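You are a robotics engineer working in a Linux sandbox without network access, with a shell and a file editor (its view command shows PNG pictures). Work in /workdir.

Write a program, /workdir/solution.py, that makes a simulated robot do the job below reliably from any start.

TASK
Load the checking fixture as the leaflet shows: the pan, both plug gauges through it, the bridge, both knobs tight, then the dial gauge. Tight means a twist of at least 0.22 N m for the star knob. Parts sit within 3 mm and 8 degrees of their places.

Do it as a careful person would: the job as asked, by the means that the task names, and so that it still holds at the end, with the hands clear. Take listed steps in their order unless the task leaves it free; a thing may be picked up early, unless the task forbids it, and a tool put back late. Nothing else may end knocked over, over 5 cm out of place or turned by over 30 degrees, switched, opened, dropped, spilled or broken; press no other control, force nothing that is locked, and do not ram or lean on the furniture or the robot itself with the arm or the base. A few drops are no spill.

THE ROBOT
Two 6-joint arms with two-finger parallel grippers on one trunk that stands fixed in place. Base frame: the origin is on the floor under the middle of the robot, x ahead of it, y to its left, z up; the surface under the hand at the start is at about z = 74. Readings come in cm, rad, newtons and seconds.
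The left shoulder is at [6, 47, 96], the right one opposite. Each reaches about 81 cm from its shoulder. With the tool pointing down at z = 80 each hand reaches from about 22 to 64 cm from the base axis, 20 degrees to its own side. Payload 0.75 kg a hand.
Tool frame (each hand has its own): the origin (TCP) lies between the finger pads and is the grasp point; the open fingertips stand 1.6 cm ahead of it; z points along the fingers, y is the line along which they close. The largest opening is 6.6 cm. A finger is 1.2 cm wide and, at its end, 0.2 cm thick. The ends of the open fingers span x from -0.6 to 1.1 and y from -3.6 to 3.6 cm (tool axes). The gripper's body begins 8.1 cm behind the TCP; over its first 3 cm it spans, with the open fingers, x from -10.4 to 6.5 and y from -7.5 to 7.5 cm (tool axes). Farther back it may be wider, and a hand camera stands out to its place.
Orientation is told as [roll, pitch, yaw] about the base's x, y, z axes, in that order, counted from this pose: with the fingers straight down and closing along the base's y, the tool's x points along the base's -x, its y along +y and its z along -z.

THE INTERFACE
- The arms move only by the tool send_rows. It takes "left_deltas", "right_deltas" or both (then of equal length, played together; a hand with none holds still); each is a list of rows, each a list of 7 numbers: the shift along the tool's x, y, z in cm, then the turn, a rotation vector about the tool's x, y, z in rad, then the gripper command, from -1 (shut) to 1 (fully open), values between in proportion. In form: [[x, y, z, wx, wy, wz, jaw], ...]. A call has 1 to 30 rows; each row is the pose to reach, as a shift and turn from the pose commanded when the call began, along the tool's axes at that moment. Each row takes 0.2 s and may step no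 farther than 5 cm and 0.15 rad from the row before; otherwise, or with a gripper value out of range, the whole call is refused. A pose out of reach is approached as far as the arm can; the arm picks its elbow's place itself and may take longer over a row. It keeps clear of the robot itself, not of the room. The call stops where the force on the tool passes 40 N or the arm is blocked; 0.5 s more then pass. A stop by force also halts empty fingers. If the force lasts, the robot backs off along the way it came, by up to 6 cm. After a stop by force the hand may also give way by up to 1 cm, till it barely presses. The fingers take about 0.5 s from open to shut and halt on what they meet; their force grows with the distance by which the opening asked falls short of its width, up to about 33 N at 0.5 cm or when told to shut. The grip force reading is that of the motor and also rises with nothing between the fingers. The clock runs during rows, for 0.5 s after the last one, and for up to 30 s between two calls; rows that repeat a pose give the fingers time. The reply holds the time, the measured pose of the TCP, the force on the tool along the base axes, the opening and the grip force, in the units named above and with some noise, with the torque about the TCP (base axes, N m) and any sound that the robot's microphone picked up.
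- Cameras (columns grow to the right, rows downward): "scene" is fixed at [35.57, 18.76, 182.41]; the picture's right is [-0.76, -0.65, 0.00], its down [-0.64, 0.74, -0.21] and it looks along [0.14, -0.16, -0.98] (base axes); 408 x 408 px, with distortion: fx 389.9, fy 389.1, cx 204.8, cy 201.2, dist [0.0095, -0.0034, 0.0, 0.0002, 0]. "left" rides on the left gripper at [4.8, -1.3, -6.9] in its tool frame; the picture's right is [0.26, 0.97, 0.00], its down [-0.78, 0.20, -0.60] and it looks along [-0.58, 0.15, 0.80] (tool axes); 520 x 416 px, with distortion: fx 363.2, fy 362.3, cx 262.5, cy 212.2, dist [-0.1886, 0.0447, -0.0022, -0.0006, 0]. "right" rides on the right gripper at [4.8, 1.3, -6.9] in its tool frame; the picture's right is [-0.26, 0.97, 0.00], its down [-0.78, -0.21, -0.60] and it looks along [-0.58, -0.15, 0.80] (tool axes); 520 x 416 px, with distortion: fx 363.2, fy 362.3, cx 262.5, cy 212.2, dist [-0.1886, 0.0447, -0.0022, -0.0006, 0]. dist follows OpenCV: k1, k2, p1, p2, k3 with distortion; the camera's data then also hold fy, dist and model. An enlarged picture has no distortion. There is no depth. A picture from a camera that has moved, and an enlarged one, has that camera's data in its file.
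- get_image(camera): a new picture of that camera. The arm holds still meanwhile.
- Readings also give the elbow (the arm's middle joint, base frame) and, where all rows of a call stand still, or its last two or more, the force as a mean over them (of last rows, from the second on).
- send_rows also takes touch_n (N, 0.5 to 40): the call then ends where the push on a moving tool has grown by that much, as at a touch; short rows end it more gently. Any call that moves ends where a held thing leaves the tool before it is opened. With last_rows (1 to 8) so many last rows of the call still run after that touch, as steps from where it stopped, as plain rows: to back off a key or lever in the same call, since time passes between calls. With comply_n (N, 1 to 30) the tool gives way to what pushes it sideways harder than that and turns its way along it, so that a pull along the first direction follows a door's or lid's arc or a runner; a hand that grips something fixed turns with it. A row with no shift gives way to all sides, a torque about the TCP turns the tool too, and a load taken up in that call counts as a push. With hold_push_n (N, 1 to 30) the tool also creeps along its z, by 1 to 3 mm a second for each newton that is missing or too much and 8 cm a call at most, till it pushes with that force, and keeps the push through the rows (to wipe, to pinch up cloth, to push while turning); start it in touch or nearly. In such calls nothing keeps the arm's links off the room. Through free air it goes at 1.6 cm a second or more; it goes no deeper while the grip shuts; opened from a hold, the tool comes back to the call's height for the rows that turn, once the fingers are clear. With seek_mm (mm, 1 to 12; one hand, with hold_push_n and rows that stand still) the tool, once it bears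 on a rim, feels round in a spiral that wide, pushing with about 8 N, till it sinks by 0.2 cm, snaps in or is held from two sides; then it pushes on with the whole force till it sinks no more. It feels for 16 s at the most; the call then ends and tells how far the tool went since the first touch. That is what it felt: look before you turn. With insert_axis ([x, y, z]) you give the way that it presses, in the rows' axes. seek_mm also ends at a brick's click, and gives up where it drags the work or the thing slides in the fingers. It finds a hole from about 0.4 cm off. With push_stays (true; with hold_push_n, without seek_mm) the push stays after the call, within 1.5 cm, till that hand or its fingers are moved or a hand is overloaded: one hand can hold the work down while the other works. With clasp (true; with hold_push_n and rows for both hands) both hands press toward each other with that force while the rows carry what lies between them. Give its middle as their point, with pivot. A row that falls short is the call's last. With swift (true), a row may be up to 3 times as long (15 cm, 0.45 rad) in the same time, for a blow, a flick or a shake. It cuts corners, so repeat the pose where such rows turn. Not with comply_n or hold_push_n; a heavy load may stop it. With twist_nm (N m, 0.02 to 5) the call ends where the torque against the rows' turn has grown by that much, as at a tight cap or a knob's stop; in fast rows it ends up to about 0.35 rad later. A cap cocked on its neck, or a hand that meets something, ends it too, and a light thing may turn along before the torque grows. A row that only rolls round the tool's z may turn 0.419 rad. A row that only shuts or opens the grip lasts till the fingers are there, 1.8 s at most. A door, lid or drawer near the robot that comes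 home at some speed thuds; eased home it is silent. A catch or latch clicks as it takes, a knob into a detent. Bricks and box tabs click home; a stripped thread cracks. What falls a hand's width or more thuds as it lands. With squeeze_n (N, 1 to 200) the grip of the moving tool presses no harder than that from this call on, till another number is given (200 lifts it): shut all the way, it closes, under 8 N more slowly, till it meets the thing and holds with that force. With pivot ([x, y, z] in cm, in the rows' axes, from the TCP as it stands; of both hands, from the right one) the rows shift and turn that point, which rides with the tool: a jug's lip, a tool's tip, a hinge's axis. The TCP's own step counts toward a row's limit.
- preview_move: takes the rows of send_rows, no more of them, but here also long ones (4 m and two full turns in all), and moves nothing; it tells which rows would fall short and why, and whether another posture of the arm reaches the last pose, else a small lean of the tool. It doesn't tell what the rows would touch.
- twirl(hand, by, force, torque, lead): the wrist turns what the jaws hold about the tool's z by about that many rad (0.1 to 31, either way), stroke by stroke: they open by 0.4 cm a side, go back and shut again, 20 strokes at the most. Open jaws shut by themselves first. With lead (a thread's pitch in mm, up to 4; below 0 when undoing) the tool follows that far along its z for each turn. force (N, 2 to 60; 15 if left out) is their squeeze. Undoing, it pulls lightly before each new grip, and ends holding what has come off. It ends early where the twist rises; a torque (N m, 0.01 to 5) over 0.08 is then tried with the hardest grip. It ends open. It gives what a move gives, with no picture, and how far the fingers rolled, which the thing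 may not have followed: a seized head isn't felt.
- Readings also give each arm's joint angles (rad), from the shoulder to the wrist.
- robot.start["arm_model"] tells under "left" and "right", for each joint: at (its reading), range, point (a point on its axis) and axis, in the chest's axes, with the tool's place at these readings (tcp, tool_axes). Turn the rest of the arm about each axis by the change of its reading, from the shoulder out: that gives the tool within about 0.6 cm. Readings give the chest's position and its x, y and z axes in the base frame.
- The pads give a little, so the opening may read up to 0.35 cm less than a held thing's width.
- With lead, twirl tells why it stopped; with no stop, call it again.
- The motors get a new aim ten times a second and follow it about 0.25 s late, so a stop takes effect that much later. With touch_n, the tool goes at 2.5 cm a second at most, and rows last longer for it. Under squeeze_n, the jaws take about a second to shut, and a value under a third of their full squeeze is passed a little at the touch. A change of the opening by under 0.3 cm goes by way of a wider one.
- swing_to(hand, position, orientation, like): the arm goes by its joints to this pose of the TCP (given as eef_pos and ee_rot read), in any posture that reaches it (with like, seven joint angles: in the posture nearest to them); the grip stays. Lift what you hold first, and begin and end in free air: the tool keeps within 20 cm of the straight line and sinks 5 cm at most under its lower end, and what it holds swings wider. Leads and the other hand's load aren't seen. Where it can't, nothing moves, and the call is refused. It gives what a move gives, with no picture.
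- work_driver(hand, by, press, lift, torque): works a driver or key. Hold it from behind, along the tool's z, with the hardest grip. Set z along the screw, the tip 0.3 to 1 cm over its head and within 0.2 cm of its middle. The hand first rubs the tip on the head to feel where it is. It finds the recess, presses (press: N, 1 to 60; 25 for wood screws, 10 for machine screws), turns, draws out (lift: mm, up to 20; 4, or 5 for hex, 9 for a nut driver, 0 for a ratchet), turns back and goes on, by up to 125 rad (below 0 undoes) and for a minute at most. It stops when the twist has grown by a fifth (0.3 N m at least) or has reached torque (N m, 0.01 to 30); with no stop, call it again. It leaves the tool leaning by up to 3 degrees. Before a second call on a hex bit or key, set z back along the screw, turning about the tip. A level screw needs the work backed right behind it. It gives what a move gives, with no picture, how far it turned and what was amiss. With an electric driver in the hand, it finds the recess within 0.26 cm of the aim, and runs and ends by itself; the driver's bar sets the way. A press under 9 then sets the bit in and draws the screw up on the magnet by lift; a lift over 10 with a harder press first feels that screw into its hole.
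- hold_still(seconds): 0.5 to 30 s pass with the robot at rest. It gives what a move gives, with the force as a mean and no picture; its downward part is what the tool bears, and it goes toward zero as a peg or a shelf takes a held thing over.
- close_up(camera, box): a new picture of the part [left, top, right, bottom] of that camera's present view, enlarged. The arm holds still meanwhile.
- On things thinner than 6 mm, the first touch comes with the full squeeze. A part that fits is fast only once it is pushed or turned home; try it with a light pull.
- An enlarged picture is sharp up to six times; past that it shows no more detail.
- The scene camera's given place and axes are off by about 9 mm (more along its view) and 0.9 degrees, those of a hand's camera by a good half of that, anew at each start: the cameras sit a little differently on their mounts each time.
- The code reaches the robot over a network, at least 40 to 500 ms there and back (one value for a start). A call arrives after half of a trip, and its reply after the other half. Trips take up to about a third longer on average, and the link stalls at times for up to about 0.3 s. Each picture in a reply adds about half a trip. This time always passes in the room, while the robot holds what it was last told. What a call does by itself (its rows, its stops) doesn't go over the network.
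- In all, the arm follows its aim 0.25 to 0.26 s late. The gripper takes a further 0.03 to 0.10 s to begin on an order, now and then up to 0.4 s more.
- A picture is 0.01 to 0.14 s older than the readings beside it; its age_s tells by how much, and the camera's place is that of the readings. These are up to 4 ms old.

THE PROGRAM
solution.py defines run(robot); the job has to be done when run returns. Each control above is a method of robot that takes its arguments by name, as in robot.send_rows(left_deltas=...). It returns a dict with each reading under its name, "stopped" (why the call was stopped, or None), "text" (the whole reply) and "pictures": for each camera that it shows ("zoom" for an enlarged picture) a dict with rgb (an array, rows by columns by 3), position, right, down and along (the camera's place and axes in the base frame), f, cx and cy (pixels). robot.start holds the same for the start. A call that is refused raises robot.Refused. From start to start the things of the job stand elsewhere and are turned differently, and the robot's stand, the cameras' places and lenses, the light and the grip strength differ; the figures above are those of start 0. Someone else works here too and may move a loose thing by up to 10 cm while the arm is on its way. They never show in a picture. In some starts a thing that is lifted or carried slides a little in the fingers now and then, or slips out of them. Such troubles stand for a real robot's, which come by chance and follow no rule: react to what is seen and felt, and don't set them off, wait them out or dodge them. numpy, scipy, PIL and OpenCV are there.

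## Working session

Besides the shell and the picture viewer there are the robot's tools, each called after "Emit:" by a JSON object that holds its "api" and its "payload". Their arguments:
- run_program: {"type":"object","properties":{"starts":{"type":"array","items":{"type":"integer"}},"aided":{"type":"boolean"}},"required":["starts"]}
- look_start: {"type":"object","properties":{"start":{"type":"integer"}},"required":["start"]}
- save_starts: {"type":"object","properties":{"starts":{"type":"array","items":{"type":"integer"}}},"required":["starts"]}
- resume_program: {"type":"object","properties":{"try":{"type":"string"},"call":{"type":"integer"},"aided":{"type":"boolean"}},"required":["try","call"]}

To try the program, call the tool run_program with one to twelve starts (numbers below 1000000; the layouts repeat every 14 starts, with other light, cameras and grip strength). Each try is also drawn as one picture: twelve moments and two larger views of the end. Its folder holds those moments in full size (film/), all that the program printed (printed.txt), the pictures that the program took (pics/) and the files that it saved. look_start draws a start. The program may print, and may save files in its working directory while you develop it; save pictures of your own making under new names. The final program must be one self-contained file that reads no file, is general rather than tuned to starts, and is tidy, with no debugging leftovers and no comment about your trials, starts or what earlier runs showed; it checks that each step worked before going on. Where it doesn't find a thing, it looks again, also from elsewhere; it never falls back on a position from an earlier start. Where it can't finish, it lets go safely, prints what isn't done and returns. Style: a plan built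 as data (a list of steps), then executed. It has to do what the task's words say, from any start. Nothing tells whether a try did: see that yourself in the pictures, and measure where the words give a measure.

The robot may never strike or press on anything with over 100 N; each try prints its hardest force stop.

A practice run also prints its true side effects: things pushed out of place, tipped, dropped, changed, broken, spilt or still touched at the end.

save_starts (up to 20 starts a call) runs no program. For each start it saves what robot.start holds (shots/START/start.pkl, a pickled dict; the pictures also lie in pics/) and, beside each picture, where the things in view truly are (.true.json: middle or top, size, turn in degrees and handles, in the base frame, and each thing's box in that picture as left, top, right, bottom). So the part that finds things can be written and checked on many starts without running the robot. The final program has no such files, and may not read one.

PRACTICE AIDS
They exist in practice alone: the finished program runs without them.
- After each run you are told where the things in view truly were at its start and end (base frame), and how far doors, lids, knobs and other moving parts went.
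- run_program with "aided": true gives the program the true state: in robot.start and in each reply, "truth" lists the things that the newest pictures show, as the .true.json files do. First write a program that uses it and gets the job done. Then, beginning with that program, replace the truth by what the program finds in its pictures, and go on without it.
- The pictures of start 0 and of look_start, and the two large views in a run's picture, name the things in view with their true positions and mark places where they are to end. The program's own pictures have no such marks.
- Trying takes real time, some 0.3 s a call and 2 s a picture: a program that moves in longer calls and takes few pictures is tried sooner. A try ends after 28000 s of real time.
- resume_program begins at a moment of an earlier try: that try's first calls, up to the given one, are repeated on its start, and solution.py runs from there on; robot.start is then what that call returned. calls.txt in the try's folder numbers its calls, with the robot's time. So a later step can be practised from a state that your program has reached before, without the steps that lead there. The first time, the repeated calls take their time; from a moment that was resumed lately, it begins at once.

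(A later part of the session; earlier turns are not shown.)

```bash
cd /workdir && cat src/i_work.py
```

```text
# ---------------------------------------------------------------- picking and placing
# the ways that a part may have swung in the fingers
SWINGS = [0 * EY] + [side * turn for turn in (0.08 * EX, 0.3 * EY, 0.6 * EY, EY) for side in SIDES]


def top_of(body):
    return apply(body.pose, body.shape.points)[:, 2].max()


def laid_flat(body):
    return pose(frame(EZ, body.pose[:3, 1]), [*body.middle[:2], TABLE])


class Handler(Cell):
    """Picks parts up and puts them where they belong."""

    def forget(self, part, why):
        self.things.remove(part)
        raise Trouble(f"the {part.kind.name} {why}")

    def close_looks(self, arm, part, toward=None):
        """Views of a part from two sides."""
        other, size, views = self.other(arm), part.shape.radius, []
        if room_between([part], other.bodies(), 18.0) < 18.0:
            self.park(other)
        arm.opening = OPEN
        distances = 0.6 * size + np.array([18, 24])
        for _ in range(2):
            if self.go_and_see(arm, part, distances, (40, 55, 70, 85), [v.eye for v in views], toward):
                views.append(self.look(arm, part.middle, 2 * size + 7))
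        return views

    def inspect(self, arm, part, toward=None):
        """Settles where a part lies, from close looks."""
        views = self.close_looks(arm, part, toward)
        if not views:
            self.forget(part, "is out of the hands' sight")
        scene, anchor = self.besides(part), part.kind.cues[0][1]
        spot = apply(part.pose, anchor)
        found = [(refine(part, views, scene, level_ground=part.kind.flat), part.local)]
        for propped, order in product((False, True) if part.kind.flat else (False,), (views, views[::-1])):
            if not part.kind.flat or best_of(found)[0] < LIKELY:
                found.append(search(part.kind, order, scene, order[0].project(spot), anchor, propped))
        score, part.local = best_of(found)
        if part.kind.flat and room_between([part], scene, 0.6) < 0.6:
            found.append((refine(part, views, scene, levels=(2.2, 7)) - 0.06, part.local))
            score, part.local = best_of(found)
        elif part.kind.flat:
            part.local = laid_flat(part)
            score = refine(part, views, scene, levels=(2.2, 7), level_ground=True)
        if score < SEEN:
            self.false_leads.append((part.kind, spot))
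            self.forget(part, "isn't where it was")

    def rise(self, arm, by):
        arm.glide(arm.column(arm.tool.pose, PAD, np.linspace(0, by, 6)[1:]), 0.3)

    def check_unmoved(self, arm, part):
        """A last look before the fingers go down. It isn't heeded where its last alarm has just proved false."""
        scene = self.besides(part)
        for camera in (arm, None):
            view, twin = self.look(camera, part.middle, 2 * part.shape.radius + 6), Thing(part.kind, part.pose)
            score = refine(twin, [view], scene, levels=(3, 7))
            if score > SEEN - 0.05 and np.linalg.norm(twin.middle - part.middle) < (0.4 if camera else 1.0):
                return
        if np.linalg.norm(part.middle - self.last_alarm) > 0.3:
            self.last_alarm = part.middle
            self.rise(arm, 6.0)
            self.forget(part, "has moved")

    def take_hold(self, arm, part, goal, width, opening):
        """Lowers the open fingers round a part, and shuts them."""
        clear = top_of(part) - apply(goal, PAD)[2] + 3.2
        arm.opening = min(opening, OPEN)
        self.travel(arm, arm.solve(shifted(goal, EZ * clear), PAD, arm.joints(goal)))
        arm.glide(arm.column(goal, PAD, [clear, clear - 1.2]), 0.25)
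        arm.rest()
        self.check_unmoved(arm, part)
        arm.glide(arm.column(goal, PAD, np.linspace(clear - 1.6, 0.9, 4)), 0.15)
        arm.glide(arm.column(goal, PAD, [0.5, 0.1]), 0.08)
        above = arm.settle(goal, PAD)
        if above < 0.5:
            arm.set_jaws(0.0)
        if above >= 0.5 or arm.width < EMPTY or abs(arm.width + 0.1 - width) > 0.6:
            arm.set_jaws(opening)
            self.rise(arm, clear)
            self.failed_grips.append(goal)
            raise Trouble(f"the fingers didn't get hold of the {part.kind.name}")

    def pick(self, route, choice):
        arm, part = self.arms[choice[1]], route.part
        self.take_hold(arm, part, route.tool(choice), route.widths[choice[3]], route.openings[choice])
        closing, ideal = arm.tool.pose[:3, 1], part.pose @ route.hold(choice)
        part.local = turned(part.local, np.cross(ideal[:3, 1], closing), apply(ideal, PAD))
        part.local = shifted(part.local, closing * (closing @ (apply(arm.tool.pose, PAD) - apply(ideal, PAD))))
        part.attach(arm.grip)
        arm.held = part
        try:
            self.draw_out(arm)
        except Trouble:
            if arm.width >= EMPTY:
                self.failed_grips.append(route.tool(choice))
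                self.release(arm, route.openings[choice])
            raise
        self.gauge_grip(arm, None)

    def draw_out(self, arm):
        """Lifts what the hand has just gripped; from under an overhang it is first drawn out at a slant."""
        def lifts(way):
            return np.array([pose(p=way * far) for far in np.linspace(0.6, 3.6, 6)])

        def freedom(way):
            snags = sum(room_between([Body(b.shape, lift @ b.pose) for b in movers], walls, 0.0) for lift in lifts(way))
            strain = min(arm.strain(lifts(way) @ arm.tool.pose).max(), 20)
            return snags + 0.4 * (way[2] == 1) + 0.2 * way[2] - 0.1 * strain
        movers, walls = [arm.held] + fingers_of(arm.tool, arm.width), self.besides(arm.held)
        way = max((turn[:3, 2] for turn in attitudes((0, 20, 40, 60), 12)), key=freedom)
        if way[2] < 1:
            arm.glide(arm.joints(lifts(way) @ arm.tool.pose), 0.12)
        self.rise(arm, 4.5)

    def gauge_grip(self, arm, watcher):
        """Finds how the held part truly sits, seen by its own hand and by a watcher (None: from overhead).

        Tells whether it was made out."""
        part, scene = arm.held, self.things
        arm.rest()
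        if arm.width < EMPTY:
            raise Trouble(f"the {part.kind.name} has slipped out")
        reckoned = arm.tool.local
        views = [self.look(arm), self.look(watcher, part.middle - EZ, 2 * part.shape.radius + 6)]
        free = {views[1].camera: CAMERA_DOUBT, arm.tool: (0.05, 0.05, 0.05, 0.002, 0.002, 0.002)}
        ground = [(v, self.fixture) for v in views + [self.look(watcher, self.fixture.middle, 30.0)]] if watcher else []
        if ground:
            fit(ground, scene, free, (8, 4))
        tried = []
        for levels, doubt, turn in [((5,), 0.1, 0 * EY)] + [((1, 2.2, 5), 1.0, turn) for turn in SWINGS]:
            arm.grip.local = pose(rot(turn), PAD)
            for level in levels:
                fit([(v.at_grain(part.kind.grain * level, part.middle), part) for v in views], scene,
                    {arm.grip: doubt * np.array([0.5, 0.1, 0.5, 0.1, 0.3, 0.1])}, (5, 3))
            shift, swing = gap(arm.grip.local, pose(p=PAD))
            tried.append((agreement(views, part, scene) - min(0.1 * shift + 0.4 * swing, 0.1), arm.grip.local))
            if len(tried) > 1 and best_of(tried)[0] > LIKELY:
                break
        arm.grip.local = best_of(tried)[1]
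        fit(ground + [(v, part) for v in views], scene, free | {arm.grip: (0.1, 0.1, 0.1, 0.02, 0.02, 0.02)}, (4, 3))
        made_out = agreement(views, part, scene) > SEEN + min(0.3 * gap(arm.grip.local, np.eye(4))[1], 0.1)
        if made_out:
            part.attach(None)
        arm.tool.local, arm.grip.local = reckoned, pose(p=PAD)
        part.attach(arm.grip)
        return made_out

    def press_down(self, arm, goal, point, entry, lever):
        """Lowers a held part step by step, feeling round where it bears on something too soon.

        Returns how far above its goal it comes to rest."""
        def height():
            return (apply(arm.tool.pose, point) - apply(goal, point))[2]
        start, lowest, stalls, extra = arm.q, height(), 0, np.zeros(6)
        while lowest > -0.15 and stalls < (2 if lowest < 0.2 else 18 if entry else 4):
            radius = 0.05 * np.sqrt(max(stalls - 2, 0))
            spiral = radius * np.array([np.cos(1.2 * stalls), np.sin(1.2 * stalls), np.sin(0.8 * stalls)])
            aim = shifted(goal, [*spiral[:2], np.clip(height() - 0.3 * (stalls == 0), 0, entry)])
            q = arm.solve(turned(aim, EZ * spiral[2] / max(lever, 2), apply(aim, point)), point, lever=lever)
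            extra = np.clip(0.7 * extra + 0.5 * (q - arm.q), -0.012, 0.012) * arm.WRIST * (stalls > 0)
            q[:3] = start[0], arm.raised(arm.q, -min(0.22 + 0.12 * stalls, 0.55))[1], start[2]
            if not arm.urge(q + extra, arm.SHOULDER + 0.6 * arm.WRIST):
                break
            stalls, lowest = (0, height()) if height() < lowest - 0.1 else (stalls + 1, lowest)
        return height()

    def release(self, arm, opening):
        part = arm.held
        arm.rest()
        part.attach(None)
        arm.held = None
        arm.set_jaws(opening)
        self.rise(arm, top_of(part) - apply(arm.tool.pose, PAD)[2] + 3.2)

    def post_watcher(self, arm, eyes):
        """Sets the other hand to watch a held part from the side, if it can, but not from where these eyes are."""
        other, across = self.other(arm), unit(np.cross(arm.tool.pose[:3, 1], EZ))
        eyes = eyes + [arm.held.middle + side * across + 0.3 * EZ for side in SIDES]
        try:
            return other if self.go_and_see(other, arm.held, (30, 38, 46), (18, 30, 45), eyes, room=8.0) else None
        except Trouble:
            return None

    def bring(self, arm, seat, aside):
        """Carries the held part over its next place, and makes sure of how it sits in the hand.

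        Returns the part's pose there, whether that is its seat, how far the jaws may open there, and who watches."""
        part, handling, last, eyes = arm.held, HANDLING[arm.held.kind], None, []
        for _ in range(6):
            route = Route(self, part, seat, aside or len(eyes) > 2)
            choice = route.first()
            if choice is None:
                raise Trouble(f"there is no way on with the {part.kind.name} as it is held")
            final, goal = choice[0] == 0, route.tool(choice)
            target, entry = goal @ inv(arm.tool.pose) @ part.pose, handling.entry * final
            if last is not None and gap(target, last)[0] < 1.0 and gap(target, last)[1] < 0.6:
                return target, final, route.openings[choice], watcher
            hover = entry + 2.6 + 0.2 * part.shape.radius
            self.travel(arm, arm.solve(shifted(goal, EZ * hover), PAD, arm.joints(shifted(goal, EZ * entry))))
            watcher = self.post_watcher(arm, eyes) if final else None
            last = target
            if not self.gauge_grip(arm, watcher) and final:
                last, eyes = None, eyes + [self.other(arm).camera.pose[:3, 3]]
        raise Trouble(f"the {part.kind.name} doesn't stay put in the hand")

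    def put(self, arm, seat, aside):
        """Puts the held part into its seat, or down for another grip. Tells whether it went to the seat."""
        part, handling = arm.held, HANDLING[arm.held.kind]
        target, final, opening, watcher = self.bring(arm, seat, aside)
        entry, lever, free = handling.entry * final, handling.lever, True

        def at_entry():
            inside = inv(arm.tool.pose) @ part.pose
            return shifted(target, EZ * entry) @ inv(inside), inside[:3, 3]

        def askew():
            goal, point = at_entry()
            off = rotvec(arm.tool_at(arm.solve(goal, point, lever=lever))[:3, :3] @ goal[:3, :3].T)
            return np.linalg.norm(off * [1, 1, lever > 1])

        for turn in range(6):
            if free:
                goal, point = at_entry()
                if askew() > 0.012:
                    arm.glide([arm.solve(shifted(goal, EZ * 2.4), point, arm.joints(goal))], 0.3)
                arm.glide(arm.column(goal, point, [2.0, 1.0], lever), 0.15)
                if final and self.gauge_grip(arm, watcher) and askew() > 0.05 + 0.03 * turn:
                    continue
                arm.trim(*at_entry(), 0.12 if final else 0.3, lever)
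            goal, point = at_entry()
            above = self.press_down(arm, shifted(goal, -EZ * entry), point, entry, lever)
            if above < 0.42 * entry or not final:
                self.release(arm, opening)
                if final:
                    self.locate(part, target, [arm, None] + [watcher] * bool(watcher))
                return final
            self.rise(arm, entry + 2.0 - above)
            self.gauge_grip(arm, watcher)
            free = part.lowest > target[2, 3] + entry
        if free:
            self.put(arm, seat, aside=True)
        else:
            self.release(arm, opening)
        raise Trouble(f"the {part.kind.name} won't go in")

    def locate(self, part, target, cameras):
        """Finds a part anew near its target: with the cameras as they stand, else by going closer."""
        scene = self.besides(part)
        views = self.anchor([self.look(camera, part.middle, 2 * part.shape.radius + 7) for camera in cameras])
        found = [(refine(part, views, scene, levels=(2.2, 4, 7)) - 0.08, part.local)]
        part.local = target
        found.append((refine(part, views, scene, levels=(7,), doubt=0.05), part.local))
        score, part.local = best_of(found)
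        if score < SEEN:
            self.inspect(self.nearest_arm(part.middle), part)

    # parts that can't be picked up where they lie
    def slides(self, part, turns, offsets, holds):
        """How a part could slide so that one of its holds comes into the open and nearer to an arm, best first.

        Each slide is a way, how far beside the part's middle it is pushed, and a length."""
        def slid(way, offset, length):
            spread = part.shape.radius / 2
            rate = length / (spread ** 2 + offset ** 2)
            swung = turned(part.pose, -EZ * rate * offset, part.middle)
            return Body(part.shape, shifted(swung, way * rate * spread ** 2 + 0.3 * EZ))

        def ease(body):
            points = apply(body.pose, holds)
            free = np.min([b.shape.distance(apply(inv(b.pose), points + EZ * up)) - up / 2
                           for b in walls for up in (0, 9)], 0)
            far = np.min([np.linalg.norm((points - arm.shoulder)[:, :2], axis=1) for arm in self.arms], 0)
            return (np.minimum(free, 4.5) - 0.4 * np.maximum(far - 54, 0)).max()
        lying, walls, found = slid(EX, 0, 0), self.besides(part), []
        tight, here = room_between([lying], walls, 0.3) - 0.2, ease(lying)
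        for way, offset in product(unit(turns[:, :3, 0] * [1, 1, 0]), offsets):
            for length in np.arange(2, 10 + part.shape.radius * (offset == 0), 2):
                body = slid(way, offset, length)
                if room_between([body], walls, 0.3) < tight:
                    break
                found.append((ease(body) - here - 0.08 * length, way, offset, length))
        return [move for gain, *move in sorted(found, key=lambda p: -p[0]) if gain > 0.3]

    def free_line(self, arm, lines, costs, opening, part):
        """The easiest of the lines of tool poses that begin clear of a part and keep the hand off all else."""
        costs, walls = costs + arm.strain(lines).max(1), self.besides(part)
        for i in np.argsort(costs)[:min(np.isfinite(costs).sum(), 40)]:
            hands = [fingers_of(Body(None, tool), opening) + arm.bulk(Body(None, tool)) for tool in lines[i]]
            if (room_between(hands[0], [part, Body(BENCH)], 0.15) >= 0.15
                    and all(room_between(hand, walls, 0.15) >= 0.15 for hand in hands)):
                return lines[i]
        return None

    def drag(self, part):
        """Slides a part over the bench, held wherever it can be. Tells whether there was a way to."""
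        handling = HANDLING[part.kind]
        grips, widths, costs = (np.array(column) for column in zip(*handling.drags))
        tools, opening = (part.pose @ handling.alike[:, None] @ grips).reshape(-1, 4, 4), widths[0] + 1.2
        fits = [room_between(fingers_of(Body(None, tool), opening), self.obstacles(), 0.15) >= 0.15 for tool in tools]
        tools, costs = tools[fits, None], np.tile(costs, len(handling.alike))[fits]
        slides = self.slides(part, part.pose @ spins(36), [0], [part.shape.centre])
        for (way, _, length), arm in product(slides, self.arms):
            steps = np.array([pose(p=way * s) for s in np.linspace(0, length, 8)])
            line = self.free_line(arm, steps @ tools, costs, opening, part)
            if line is not None:
                self.take_hold(arm, part, line[0], widths[0], opening)
                part.attach(arm.grip)
                arm.held = part
                try:
                    arm.glide(arm.joints(steps[1:] @ shifted(arm.tool.pose, 0.2 * EZ)), 0.12)
                finally:
                    self.release(arm, opening)
                    part.local = laid_flat(part)
                return True
        return False

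    def shove(self, part):
        """Pushes a part over the bench with shut fingers. Tells whether there was a way to."""
        tips = np.array([0.3, 0, 1.6])
        hands = np.array([s @ grip_at(0 * EZ, EY, lean) @ pose(p=PAD - tips)
                          for s in spins(24) for lean in range(-56, 57, 8)])
        offsets = part.shape.radius * np.array([0, 0.4, -0.4, 0.8, -0.8] if part.kind.flat else [0])
        holds = [part.shape.centre] + [apply(grip, PAD) for grip, _, _ in HANDLING[part.kind].drags[::20]]
        slides = self.slides(part, part.pose @ spins(4) if part.kind.flat else spins(36), offsets, holds)
        for (way, offset, length), height, arm in product(slides, (part.lowest + 0.7, top_of(part) - 0.9), self.arms):
            through = part.middle + offset * np.cross(EZ, way)
            behind = 30 - cast([part], through - 30 * way, way[None])[0][0]
            if not np.isfinite(behind):
                continue
            touch = (through - way * behind) * [1, 1, 0] + EZ * height
            steps = np.array([[pose(p=touch + way * s) for s in np.linspace(-run_up, min(length, 10) - 0.4, 6)]
                              for run_up in (1.2, 2.2)])
            lines = (steps @ hands[:, None, None]).reshape(-1, 6, 4, 4)
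            line = self.free_line(arm, lines, hands[:, 2, 2].repeat(2), 0.0, part)
            if line is not None:
                arm.opening = 0.0
                self.travel(arm, arm.solve(shifted(line[0], 7 * EZ), tips, arm.joints(line[0])))
                self.check_unmoved(arm, part)
                arm.glide(arm.column(line[0], tips, [5, 3, 1.5, 0.3]), 0.15)
                arm.settle(line[0], tips)
                self.things.remove(part)
                arm.glide(arm.joints(line), 0.1)
                self.rise(arm, 7.0)
                return True
        return False
```

```bash
cd /workdir && cat src/h_plan.py src/c_things.py
```

```text
# ---------------------------------------------------------------- choosing grips and set-downs
def grip_at(at, closing, lean, depth=0.0):
    """The tool's pose in a part's frame: pads at a point, closing along a level line, leaned about that line."""
    r = rot(unit(closing) * np.radians(lean)) @ frame(-EZ, unit(closing))
    return pose(r, at - r @ (PAD - depth * EZ))


def plug_grips(closing, width, cost):
    return [(grip_at(z * EZ, closing, lean), width, cost + extra + 0.3 * (lean / 60) ** 2)
            for lean in range(-140, 141, 10) for z, extra in ((3.0, 0.0), (3.7, 0.25))]


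def knob_grips():
    return [(grip_at(1.45 * EZ, EY, lean), 3.3, 0.5 * min(abs(lean) / 50, 1) ** 2) for lean in range(-160, 161, 10)]


def dial_grips():
    by_case = [(grip_at(5.15 * EZ, EY, lean), 4.2, 0.3 * min(abs(lean) / 60, 1) ** 2) for lean in range(-140, 141, 10)]
    return by_case + [(grip_at(2.8 * EZ, EY, lean), 0.8, 2.0) for lean in range(90, 271, 15)]


def pan_grips():
    holds = [((4.9 * i, y, 1.5), EX, abs(y) * 0.15) for i in SIDES for y in (-2, 0, 2)]
    holds += [((0, 7.4 * i, 1.5), EY, 0.7) for i in SIDES]
    return [(grip_at(at, closing * j, lean), 0.2, cost + 0.3 * (lean / 40) ** 2)
            for at, closing, cost in holds for j in SIDES for lean in range(-48, 49, 8)]


def bridge_grips(places, slants):
    def grip(y, lean, slant):
        at = np.array([0, y, 0.28 + 0.58 * np.cos(lean) + 0.5 * abs(np.sin(lean)) + 1.7 * abs(slant)])
        return turned(grip_at(at, EX, np.degrees(lean)), EY * slant, at)
    return [(grip(y, lean, slant), 2.6, (y / max(places)) ** 2 + 0.4 * lean ** 2 + 30 * slant ** 2)
            for y in places for lean in np.radians(range(-54, 55, 6)) for slant in slants]


class Handling:
    """How a kind of part may be handled.

    alike are the turns that leave it the same; grips are (tool pose, width, cost); rests are (attitude, cost) for
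    setting it down between grips. entry is how far above its seat it meets its guides, and lever how much a turn
    about the vertical moves what they guide. drags are grips that will only do for sliding it over the bench."""

    def __init__(self, alike, grips, entry, lever, rests, drags=()):
        self.alike, self.rests, self.entry, self.lever, self.drags = alike, rests, entry, lever, drags
        self.grips, self.widths, self.costs = (np.array(column) for column in zip(*grips))


def laid(tilt, turns, cost):
    return [(turn @ tilted(tilt), cost) for turn in turns]


HANDLING = {
    PAN: Handling(spins(1), pan_grips(), entry=1.6, lever=7.0, rests=laid(0, spins(12), 0.0)),
    BRIDGE: Handling(spins(2), bridge_grips(range(-2, 3), [0.0]), entry=2.6, lever=10.6,
                     rests=laid(0, spins(8, np.pi), 0.0),
                     drags=bridge_grips(range(-10, 11, 2), np.linspace(-0.2, 0.2, 5))),
    ROUND_PLUG: Handling(spins(36), plug_grips(EY, 1.78, 0.0), entry=1.2, lever=0.3,
                         rests=laid(0, spins(1), 0.3) + laid(90, spins(12), 0.5)),
    SQUARE_PLUG: Handling(spins(4), plug_grips(EY, 1.65, 0.0) + plug_grips(EX + EY, 2.3, 0.6), entry=1.2, lever=2.0,
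                          rests=laid(0, spins(4, np.pi / 2), 0.3) + laid(90, spins(12), 0.2)),
    KNOB: Handling(spins(36), knob_grips(), entry=0.7, lever=0.3,
                   rests=laid(0, spins(1), 0.0) + laid(85, spins(12), 0.5) + laid(97, spins(12), 2.0)),
    DIAL: Handling(spins(36), dial_grips(), entry=3.78, lever=0.3,
                   rests=laid(68, spins(12), 0.3) + laid(85, spins(12), 0.5) + laid(97, spins(12), 2.0)),
}
HAND_CORNERS = np.vstack([PALM.points[ConvexHull(PALM.points).vertices], (6.3, 0, -7.8)])


class Route:
    """Finds the easiest way to get a part to its seat: in one grip, or by way of set-downs on the bench.

    The places are the seat, the set-downs, where the part lies, and poses a little off that for grips in tight spots.
    A choice is a place, an arm, one of the part's like turns and a grip; its clearance is checked only once the
    easiest way makes use of it. With aside, the way has to begin with a set-down."""
    HOP = 1.2
    SLOPPY = np.random.default_rng(0).uniform((-0.25, -0.25, 0.1, -0.12, -0.12, -0.3),
                                              (0.25, 0.25, 0.4, 0.12, 0.12, 0.3), (150, 6))

    def __init__(self, cell, part, seat, aside=False):
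        self.cell, self.part, self.handling, self.aside = cell, part, HANDLING[part.kind], aside
        self.walls = cell.besides(part)
        self.grips, self.widths, self.grip_costs = self.handling.grips, self.handling.widths, self.handling.costs
        self.holder = next((a for a, arm in enumerate(cell.arms) if arm.held is part), None)
        if self.holder is not None:
            arm = cell.arms[self.holder]
            self.grips = np.concatenate([self.grips, [inv(part.pose) @ arm.tool.pose]])
            self.widths, self.grip_costs = np.append(self.widths, arm.width + 0.2), np.append(self.grip_costs, 0.0)
        stations = self.stations()
        offsets = self.SLOPPY * min(self.widths[0] / 1.8, 1.4) if self.holder is None and not part.kind.flat else []
        sources = [part.pose] + [shifted(turned(part.pose, off[3:], part.middle), off[:3]) for off in offsets]
        self.places = [seat] + [t for t, _ in stations] + sources
        self.source = 1 + len(stations)
        self.place_costs = np.array([0.0] + [cost + self.HOP for _, cost in stations] + [np.inf] * len(sources))
        self.costs = np.array([[self.estimate(t, arm) for arm in cell.arms] for t in self.places])
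        closing = (part.pose @ self.handling.alike[:, None] @ self.grips)[..., :3, 1]
        for place, off in enumerate(offsets, self.source + 1):      # jaws square a part up, but not about their line
            self.costs[place] += 0.9 + 6 * np.abs(closing @ off[3:])
        self.least = self.costs.min(2)
        self.openings = {}

    def stations(self):
        """Poses and costs for setting the part down on free patches of the bench: for both arms, and for each."""
        def poses_at(spot):
            for attitude, cost in self.handling.rests + makeshifts:
                body = Body(shape, attitude)
                body.local = shifted(attitude, [*(spot - body.middle)[:2], TABLE - body.lowest])
                if room_between([body], self.walls, 2.0) >= 2.0:
                    yield body.local, cost
        shape, middle = self.part.shape, self.cell.fixture.pose[1, 3]
        makeshifts = [(turn @ pose(self.part.pose[:3, :3]), 6.0) for turn in spins(8) if self.holder is not None]
        spots = np.array([(x, middle + y, TABLE + 0.5) for y in range(-50, 51, 2) for x in range(27, 62, 2)])
        free = np.min([b.shape.distance(apply(inv(b.pose), spots)) for b in self.walls], 0) - np.median(shape.half)
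        crowded = np.clip(10 - free, 0, None) / 8 + 100 * (free < 2)
        far = np.array([np.linalg.norm((spots - arm.shoulder)[:, :2], axis=1) for arm in self.cell.arms])
        found = []
        for off in (far.max(0) - 54, far.max(0) - 54, np.abs(far[0] - 50), np.abs(far[1] - 50)):
            for spot in spots[np.argsort(crowded + np.clip(off, 0, None) / 10)[:30]]:
                poses = list(poses_at(spot))
                if poses:
                    found, crowded = found + poses, crowded + 100 * (np.linalg.norm(spots - spot, axis=1) < 5)
                    break
        return found

    def estimate(self, place, arm):
        """Costs of all turns and grips at a place, from the arm's reach and the table alone."""
        tools = place @ self.handling.alike[:, None] @ self.grips
        slant = np.abs(tools[..., 2, 1])
        lowest = (tools[..., 2, :3] @ HAND_CORNERS.T).min(-1) + tools[..., 2, 3]
        fair = (slant < 0.62) & (tools[..., 2, 2] < -0.15) & (lowest > TABLE + 0.7)
        cost = np.full(slant.shape, np.inf)
        above = pose(p=EZ * (self.handling.entry if place is self.places[0] else 0.5))
        cost[fair] = arm.strain(np.array([tools[fair], above @ tools[fair]]), KILOS.get(self.part.kind, 0.0)).mean(0)
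        if place is self.places[0]:
            cost += 2.5 * (1 + tools[..., 2, 2]) ** 2
        if arm.held is self.part:       # a place that the hand has already gone to is kept to
            cost[:, -1] += 0.5 * np.abs((tools[:, -1] - arm.tool.pose)[:, :2] / [1, 1, 1, 8]).max((1, 2)).clip(0.15, 1)
        return cost + self.grip_costs + 6 * slant ** 2 + 0.15 * np.clip(TABLE + 2.5 - lowest, 0, None)

    def tool(self, choice):
        place, _, turn, grip = choice
        return self.places[place] @ self.handling.alike[turn] @ self.grips[grip]

    def hold(self, choice):
        """The tool's pose in the part's frame once the jaws have shut."""
        return self.handling.alike[choice[2]] @ self.grips[choice[3]]

    def check(self, choice):
        """Adds a choice's want of clearance to its cost, and notes how far the jaws may open there."""
        place, a, _, grip = choice
        arm, tool = self.cell.arms[a], Body(None, self.tool(choice))
        itself = [Body(self.part.shape, shifted(self.places[min(place, self.source)], -EZ * h)) for h in range(3)]
        solids = arm.bulk(tool) + arm.limbs(arm.joints(tool.local))
        bulk = room_between(solids, [*self.walls, Body(BENCH), itself[0]], 2.0)
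        best, opening = -np.inf, OPEN
        for spare in (0.9, 0.6, 0.35) if bulk > 0.5 else ():
            fingers = fingers_of(tool, self.widths[grip] + 2 * spare)
            room = min(room_between(fingers, self.walls, 0.8), room_between(fingers, itself, 0.8),
                       8 * (min(f.lowest for f in fingers) - TABLE - 0.08))
            if room > best:
                best, opening = room, self.widths[grip] + 2 * spare
            if room > spare - 0.3 or room < -0.6:
                break
        self.openings[choice] = opening
        failures = sum(np.less(gap(tool.local, failed), (2.0, 0.3)).all() for failed in self.cell.failed_grips)
        usable = best > 0.05 and failures < 3
        self.costs[choice] += 0.3 * (2.0 - bulk) + 4.0 * (0.8 - best) ** 2 + failures ** 2 if usable else np.inf
        self.least[place, a, grip] = self.costs[place, a, :, grip].min()

    def easiest(self):
        """The cost and the choices (pick, put, pick, put ...) of the way that is easiest as far as is known."""
        def choice(place, a, grip):
            return int(place), int(a), int(self.costs[place, a, :, grip].argmin()), int(grip)
        count = len(self.handling.grips)
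        onward = np.where(np.arange(len(self.places)) == 0, 0.0, np.inf)
        for _ in range(3):
            held = (self.least + onward[:, None, None]).min(0)
            onward[1:] = ((self.least + held)[..., :count].min((1, 2)) + self.place_costs)[1:]
        onward[0] = np.inf if self.aside else 0.0
        held = (self.least + onward[:, None, None]).min(0)
        place, choices = self.source + (self.least[self.source:] + held)[..., :count].min((1, 2)).argmin(), []
        total = (self.least[place] + held)[:, :count].min() if self.holder is None else held[self.holder, count]
        while place and np.isfinite(total):
            if choices or self.holder is None:
                held = (self.least + onward[:, None, None]).min(0)
                a, grip = np.unravel_index((self.least[place] + held)[:, :count].argmin(), (2, count))
                choices.append(choice(place, a, grip))
            else:
                a, grip = self.holder, count
            place = (self.least[:, a, grip] + onward).argmin()
            choices.append(choice(place, a, grip))
            onward[0] = 0.0
        return total, choices

    def first(self):
        """The first choice of the easiest way with room enough all along; None if there is no way."""
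        while True:
            self.total, choices = self.easiest()
            unchecked = [c for c in choices if c not in self.openings]
            if not unchecked:
                return choices[0] if choices else None
            self.check(unchecked[0])


# ---------------------------------------------------------------- the things of the job
TABLE, BENCH_HALF = 74.0, 65.0                      # the fixture is bolted to the middle of the bench
ROUND_AT, SQUARE_AT = (-2.8, 4.5), (2.8, -4.5)      # the bushes, and the holes in the pan
STUD_Y, BUSH_TOP, POST_TOP, STUD_TOP = 10.6, 3.18, 6.0, 8.6
PAN_FLOOR, BRIDGE_TOP = 0.2, 1.2
PIN = [(0.48, 0), (0.6, 0.12), (0.6, 1.2)]          # profile of a plug gauge's pin
PAD = np.array([0.3, 0.0, 1.0])                     # middle of the fingertips' pads in the tool frame
SIDES = (-1, 1)


def square(profile):
    return [(r, r, z) for r, z in profile]


def block(material, x, y, z):
    return [(material, np.array([[a, b, c] for a in x for b in y for c in z], float))]


def fixture_pieces():
    top = 1.98
    pieces = slab("blue", [(8.14, 13.945, 0), (8.14, 13.945, top - 0.06), (8.08, 13.885, top)])
    pieces += lathe("green", [(1.27, top), (1.27, BUSH_TOP)], ROUND_AT) + disc("hole", 0.635, BUSH_TOP, ROUND_AT)
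    pieces += slab("yellow", square([(1.29, top), (1.29, BUSH_TOP)]), SQUARE_AT)
    pieces += patch("hole", 0.635, BUSH_TOP, SQUARE_AT)
    for i in SIDES:
        pieces += lathe("black", [(0.98, top), (0.98, POST_TOP)], (0, i * STUD_Y))
        pieces += lathe("steel", [(0.39, POST_TOP), (0.39, STUD_TOP - 0.2), (0.3, STUD_TOP)], (0, i * STUD_Y))
        pieces += lathe("steel", [(0.855, top), (0.855, BUSH_TOP)], (3.0 * i, 5.0 * i))
        for j in SIDES:
            pieces += lathe("any", [(0.43, top), (0.43, top + 0.1)], (6.805 * i, 12.505 * j))
            for at in ((5.57 * i, 4.8 * j), (2.6 * i, 8.07 * j)):
                pieces += lathe("steel", [(0.49, top), (0.49, 3.82), (0.17, 4.8)], at)
    return pieces


def rack_pieces():
    pieces = slab("wood", [(6.49, 9.475, 0), (6.49, 9.475, 1.6)])
    pieces += lathe("black", [(0.87, 1.6), (0.87, 5.6)], (3.0, -5.5)) + disc("hole", 0.5, 5.6, (3.0, -5.5))
    pieces += disc("hole", 0.66, 1.6, (-3.5, 6.47)) + patch("hole", 0.685, 1.6, (-3.5, 0.0))
    for y in (0.48, 6.48):
        pieces += lathe("steel", [(0.33, 1.6), (0.33, 2.2)], (3.0, y))
    for i in SIDES:
        for j in SIDES:
            pieces += lathe("any", [(0.43, 1.6), (0.43, 1.7)], (5.6 * i, 8.59 * j))
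    return pieces


def leaflet_pieces():
    return [("white", np.array([[x, 21.1 * i, z] for x, z in ((0, 0), (15.3, 26.6), (20.5, 0)) for i in SIDES]))]


def stand_pieces():
    """The stand that the arms are mounted on, counted from midway between the shoulders."""
    return block("any", (-26, 12), (-59, 59), (-22, -12.7))


def pan_pieces():
    pieces = slab("steel", [(4.85, 7.35, 0), (4.85, 7.35, PAN_FLOOR)])
    for i in SIDES:
        for x, y in (((4.85 * i, 5.0 * i), (-7.5, 7.5)), ((-5.0, 5.0), (7.35 * i, 7.5 * i))):
            pieces += block("any", x, y, (0, 2.797)) + block("rim", x, y, (2.797, 2.8))
    for layer, (material, r) in enumerate((("green", 1.185), ("steel", 0.865), ("any", 0.635)), 1):
        pieces += disc(material, r, PAN_FLOOR, ROUND_AT, layer)
    for layer, (material, r) in enumerate((("yellow", 1.145), ("steel", 0.835), ("any", 0.645)), 1):
        pieces += patch(material, r, PAN_FLOOR, SQUARE_AT, layer)
    return pieces


def round_plug_pieces():
    return lathe("steel", PIN) + lathe("green", [(0.83, 1.2), (0.892, 1.27), (0.892, 4.3), (0.8, 4.4)])


def square_plug_pieces():
    return slab("steel", square(PIN)) + slab("yellow", square([(0.824, 1.2), (0.824, 4.33), (0.76, 4.4)]))


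def bridge_pieces():
    pieces = slab("orange", [(1.295, 12.2, 0.015), (1.295, 12.2, BRIDGE_TOP - 0.015)])
    for y, r in ((-STUD_Y, 0.44), (0, 0.41), (STUD_Y, 0.44)):
        pieces += disc("hole", r, BRIDGE_TOP - 0.015, (0, y)) + disc("hole", r, 0.012, (0, y))
    return pieces


def knob_pieces():
    def grip(r):
        return [(r - 0.18, 0.8), (r, 0.96), (r, 1.86), (r - 0.1, 1.98)]
    pieces = lathe("brass", [(0.853, 0), (0.853, 0.8)]) + lathe("black", grip(1.537))
    pieces += disc("hole", 0.44, 1.98) + disc("hole", 0.44, -0.003)
    for a in np.arange(6) * np.pi / 3:
        pieces += lathe("black", grip(0.705), (0.995 * np.cos(a), 0.995 * np.sin(a)))
    return pieces


def dial_pieces():
    stem = [(0.1, 0), (0.2, 0.18), (0.2, 1.8), (0.29, 1.8), (0.4, 1.9), (0.4, 3.78), (0.7, 3.78), (0.7, 4.38)]
    case = [(1.955, 4.38), (2.1, 4.525), (2.1, 5.865), (1.965, 6.0)]
    return lathe("steel", stem) + lathe("black", case) + disc("white", 1.914, 6.0)


def finger_pieces(side):
    """A finger as stacked sections (z, x from, x to, y from, y to), y counted from its tip's inner edge."""
    sections = [(1.583, -0.185, 0.818, 0.0, 0.175), (-3.0, -1.87, 1.72, 0.482, 2.23), (-3.7, -2.15, 1.85, 0.53, 2.5),
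                (-4.6, -2.5, 2.62, 0.68, 2.65), (-5.2, -2.7, 2.73, 0.72, 2.72), (-7.3, -2.0, 2.3, 0.75, 2.75)]
    rings = [[[x, side * y, z] for x in (x0, x1) for y in (y0, y1)] for z, x0, x1, y0, y1 in sections]
    return [("finger", np.array(a + b)) for a, b in zip(rings, rings[1:])]


FINGERS = {side: Shape(finger_pieces(side), 0.2) for side in SIDES}
PALM = Shape(block("any", (-2.1, 2.1), (-7.5, 7.5), (-10.2, -8.0))
             + block("any", (-4.0, 3.6), (-3.6, 3.6), (-22, -8.5))
             + block("any", (-11.3, -4.0), (-2.6, 2.6), (-14.0, -9.3))
             + block("any", (2.1, 5.2), (-1.8, 1.8), (-8.9, -7.9)), 1.0)
LENS = Shape(block("any", (-1.5, 1.5), (-0.8, 0.8), (-2.1, -0.5)), 0.4)     # in the camera's frame
FOREARM = Shape(block("any", (-3.5, 3.5), (-4.5, 4.5), (-32, 2)), 1.5)
BENCH = Shape(block("any", (-30, 120), (-110, 110), (TABLE - 30, TABLE)), 60.0)


def spins(count, span=2 * np.pi):
    return np.array([pose(rot(EZ * a)) for a in np.arange(count) * span / count])


def tilted(degrees):
    return pose(rot(EY * np.radians(degrees)))


def attitudes(tilts, count, span=2 * np.pi):
    """A part's axis at these tilts, pointing in count ways (fewer where it is steep)."""
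    return [s @ tilted(tilt) for tilt in tilts for s in spins(max(1, round(count * np.sin(np.radians(tilt)))), span)]


class Kind:
    """A sort of thing: its shape, and what it takes to find it.

    cues are (paint, the point of the thing that it marks, its size); tries are the attitudes to search;
    grain is how many pixels to the cm that search needs, and leeway how far from its cue the thing may be;
    mixups are the moves that leave most of its outline as it is."""

    def __init__(self, name, shape, cues, tries, grain, leeway, flat=False, mixups=()):
        self.name, self.shape, self.cues, self.tries = name, shape, cues, tries
        self.grain, self.leeway, self.flat, self.mixups = grain, leeway, flat, mixups


def on_end(count, span):
    """A part upright and upside down, turned in count ways."""
    return [s @ tilted(tilt) for tilt in (0, 180) for s in spins(count, span)]


HALF_TURN = spins(2)[1:]
STAND = Kind("robot's stand", Shape(stand_pieces(), 1.5), cues=[], tries=[], grain=1.0, leeway=0.0)
FIXTURE = Kind("fixture", Shape(fixture_pieces(), 0.3), cues=[("blue", (0, 0, 2), 7.0)],
               tries=spins(60), grain=1.5, leeway=4.0, flat=True, mixups=HALF_TURN)
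RACK = Kind("rack", Shape(rack_pieces(), 0.3), cues=[("wood", (0, 0, 1.6), 5.0)],
            tries=spins(48), grain=1.8, leeway=4.0, flat=True, mixups=HALF_TURN)
LEAFLET = Kind("leaflet", Shape(leaflet_pieces(), 0.6), cues=[("print", (7.6, 0, 13.3), 12.0)],
               tries=pose(rot(-EZ * 0.5)) @ spins(12, 1.09), grain=1.0, leeway=16.0, flat=True)
PAN = Kind("pan", Shape(pan_pieces(), 0.25),
           cues=[("odd", (0, 0, 1.4), 6.0), ("green", (*ROUND_AT, 0.2), 1.0), ("yellow", (*SQUARE_AT, 0.2), 1.0)],
           tries=spins(48), grain=2.0, leeway=3.5, flat=True, mixups=HALF_TURN)
BRIDGE = Kind("bridge", Shape(bridge_pieces(), 0.2), cues=[("orange", (0, 0, 0.6), 7.0)],
              tries=spins(45, np.pi), grain=2.5, leeway=4.0, flat=True, mixups=[pose(p=i * STUD_Y * EY) for i in SIDES])
ROUND_PLUG = Kind("round plug gauge", Shape(round_plug_pieces(), 0.2), cues=[("green", (0, 0, 2.8), 0.8)],
                  tries=attitudes((0, 45, 90, 135, 180), 16), grain=7.0, leeway=0.9)
SQUARE_PLUG = Kind("square plug gauge", Shape(square_plug_pieces(), 0.2), cues=[("yellow", (0, 0, 2.8), 0.8)],
                   tries=attitudes((45, 90, 135), 16) + on_end(5, np.pi / 2), grain=7.0, leeway=0.9)
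KNOB = Kind("star knob", Shape(knob_pieces(), 0.2), cues=[("odd", (0, 0, 1.4), 1.0)],
            tries=attitudes((45, 90, 135), 12) + on_end(3, np.pi / 3), grain=7.0, leeway=1.5)
DIAL = Kind("dial gauge", Shape(dial_pieces(), 0.2), cues=[("odd", (0, 0, 5.0), 1.0)],
            tries=attitudes((0, 22, 45, 67, 90, 120, 150, 180), 20), grain=5.5, leeway=2.4)
KILOS = {PAN: 0.4, BRIDGE: 0.2, DIAL: 0.15}        # of the parts whose weight matters
```

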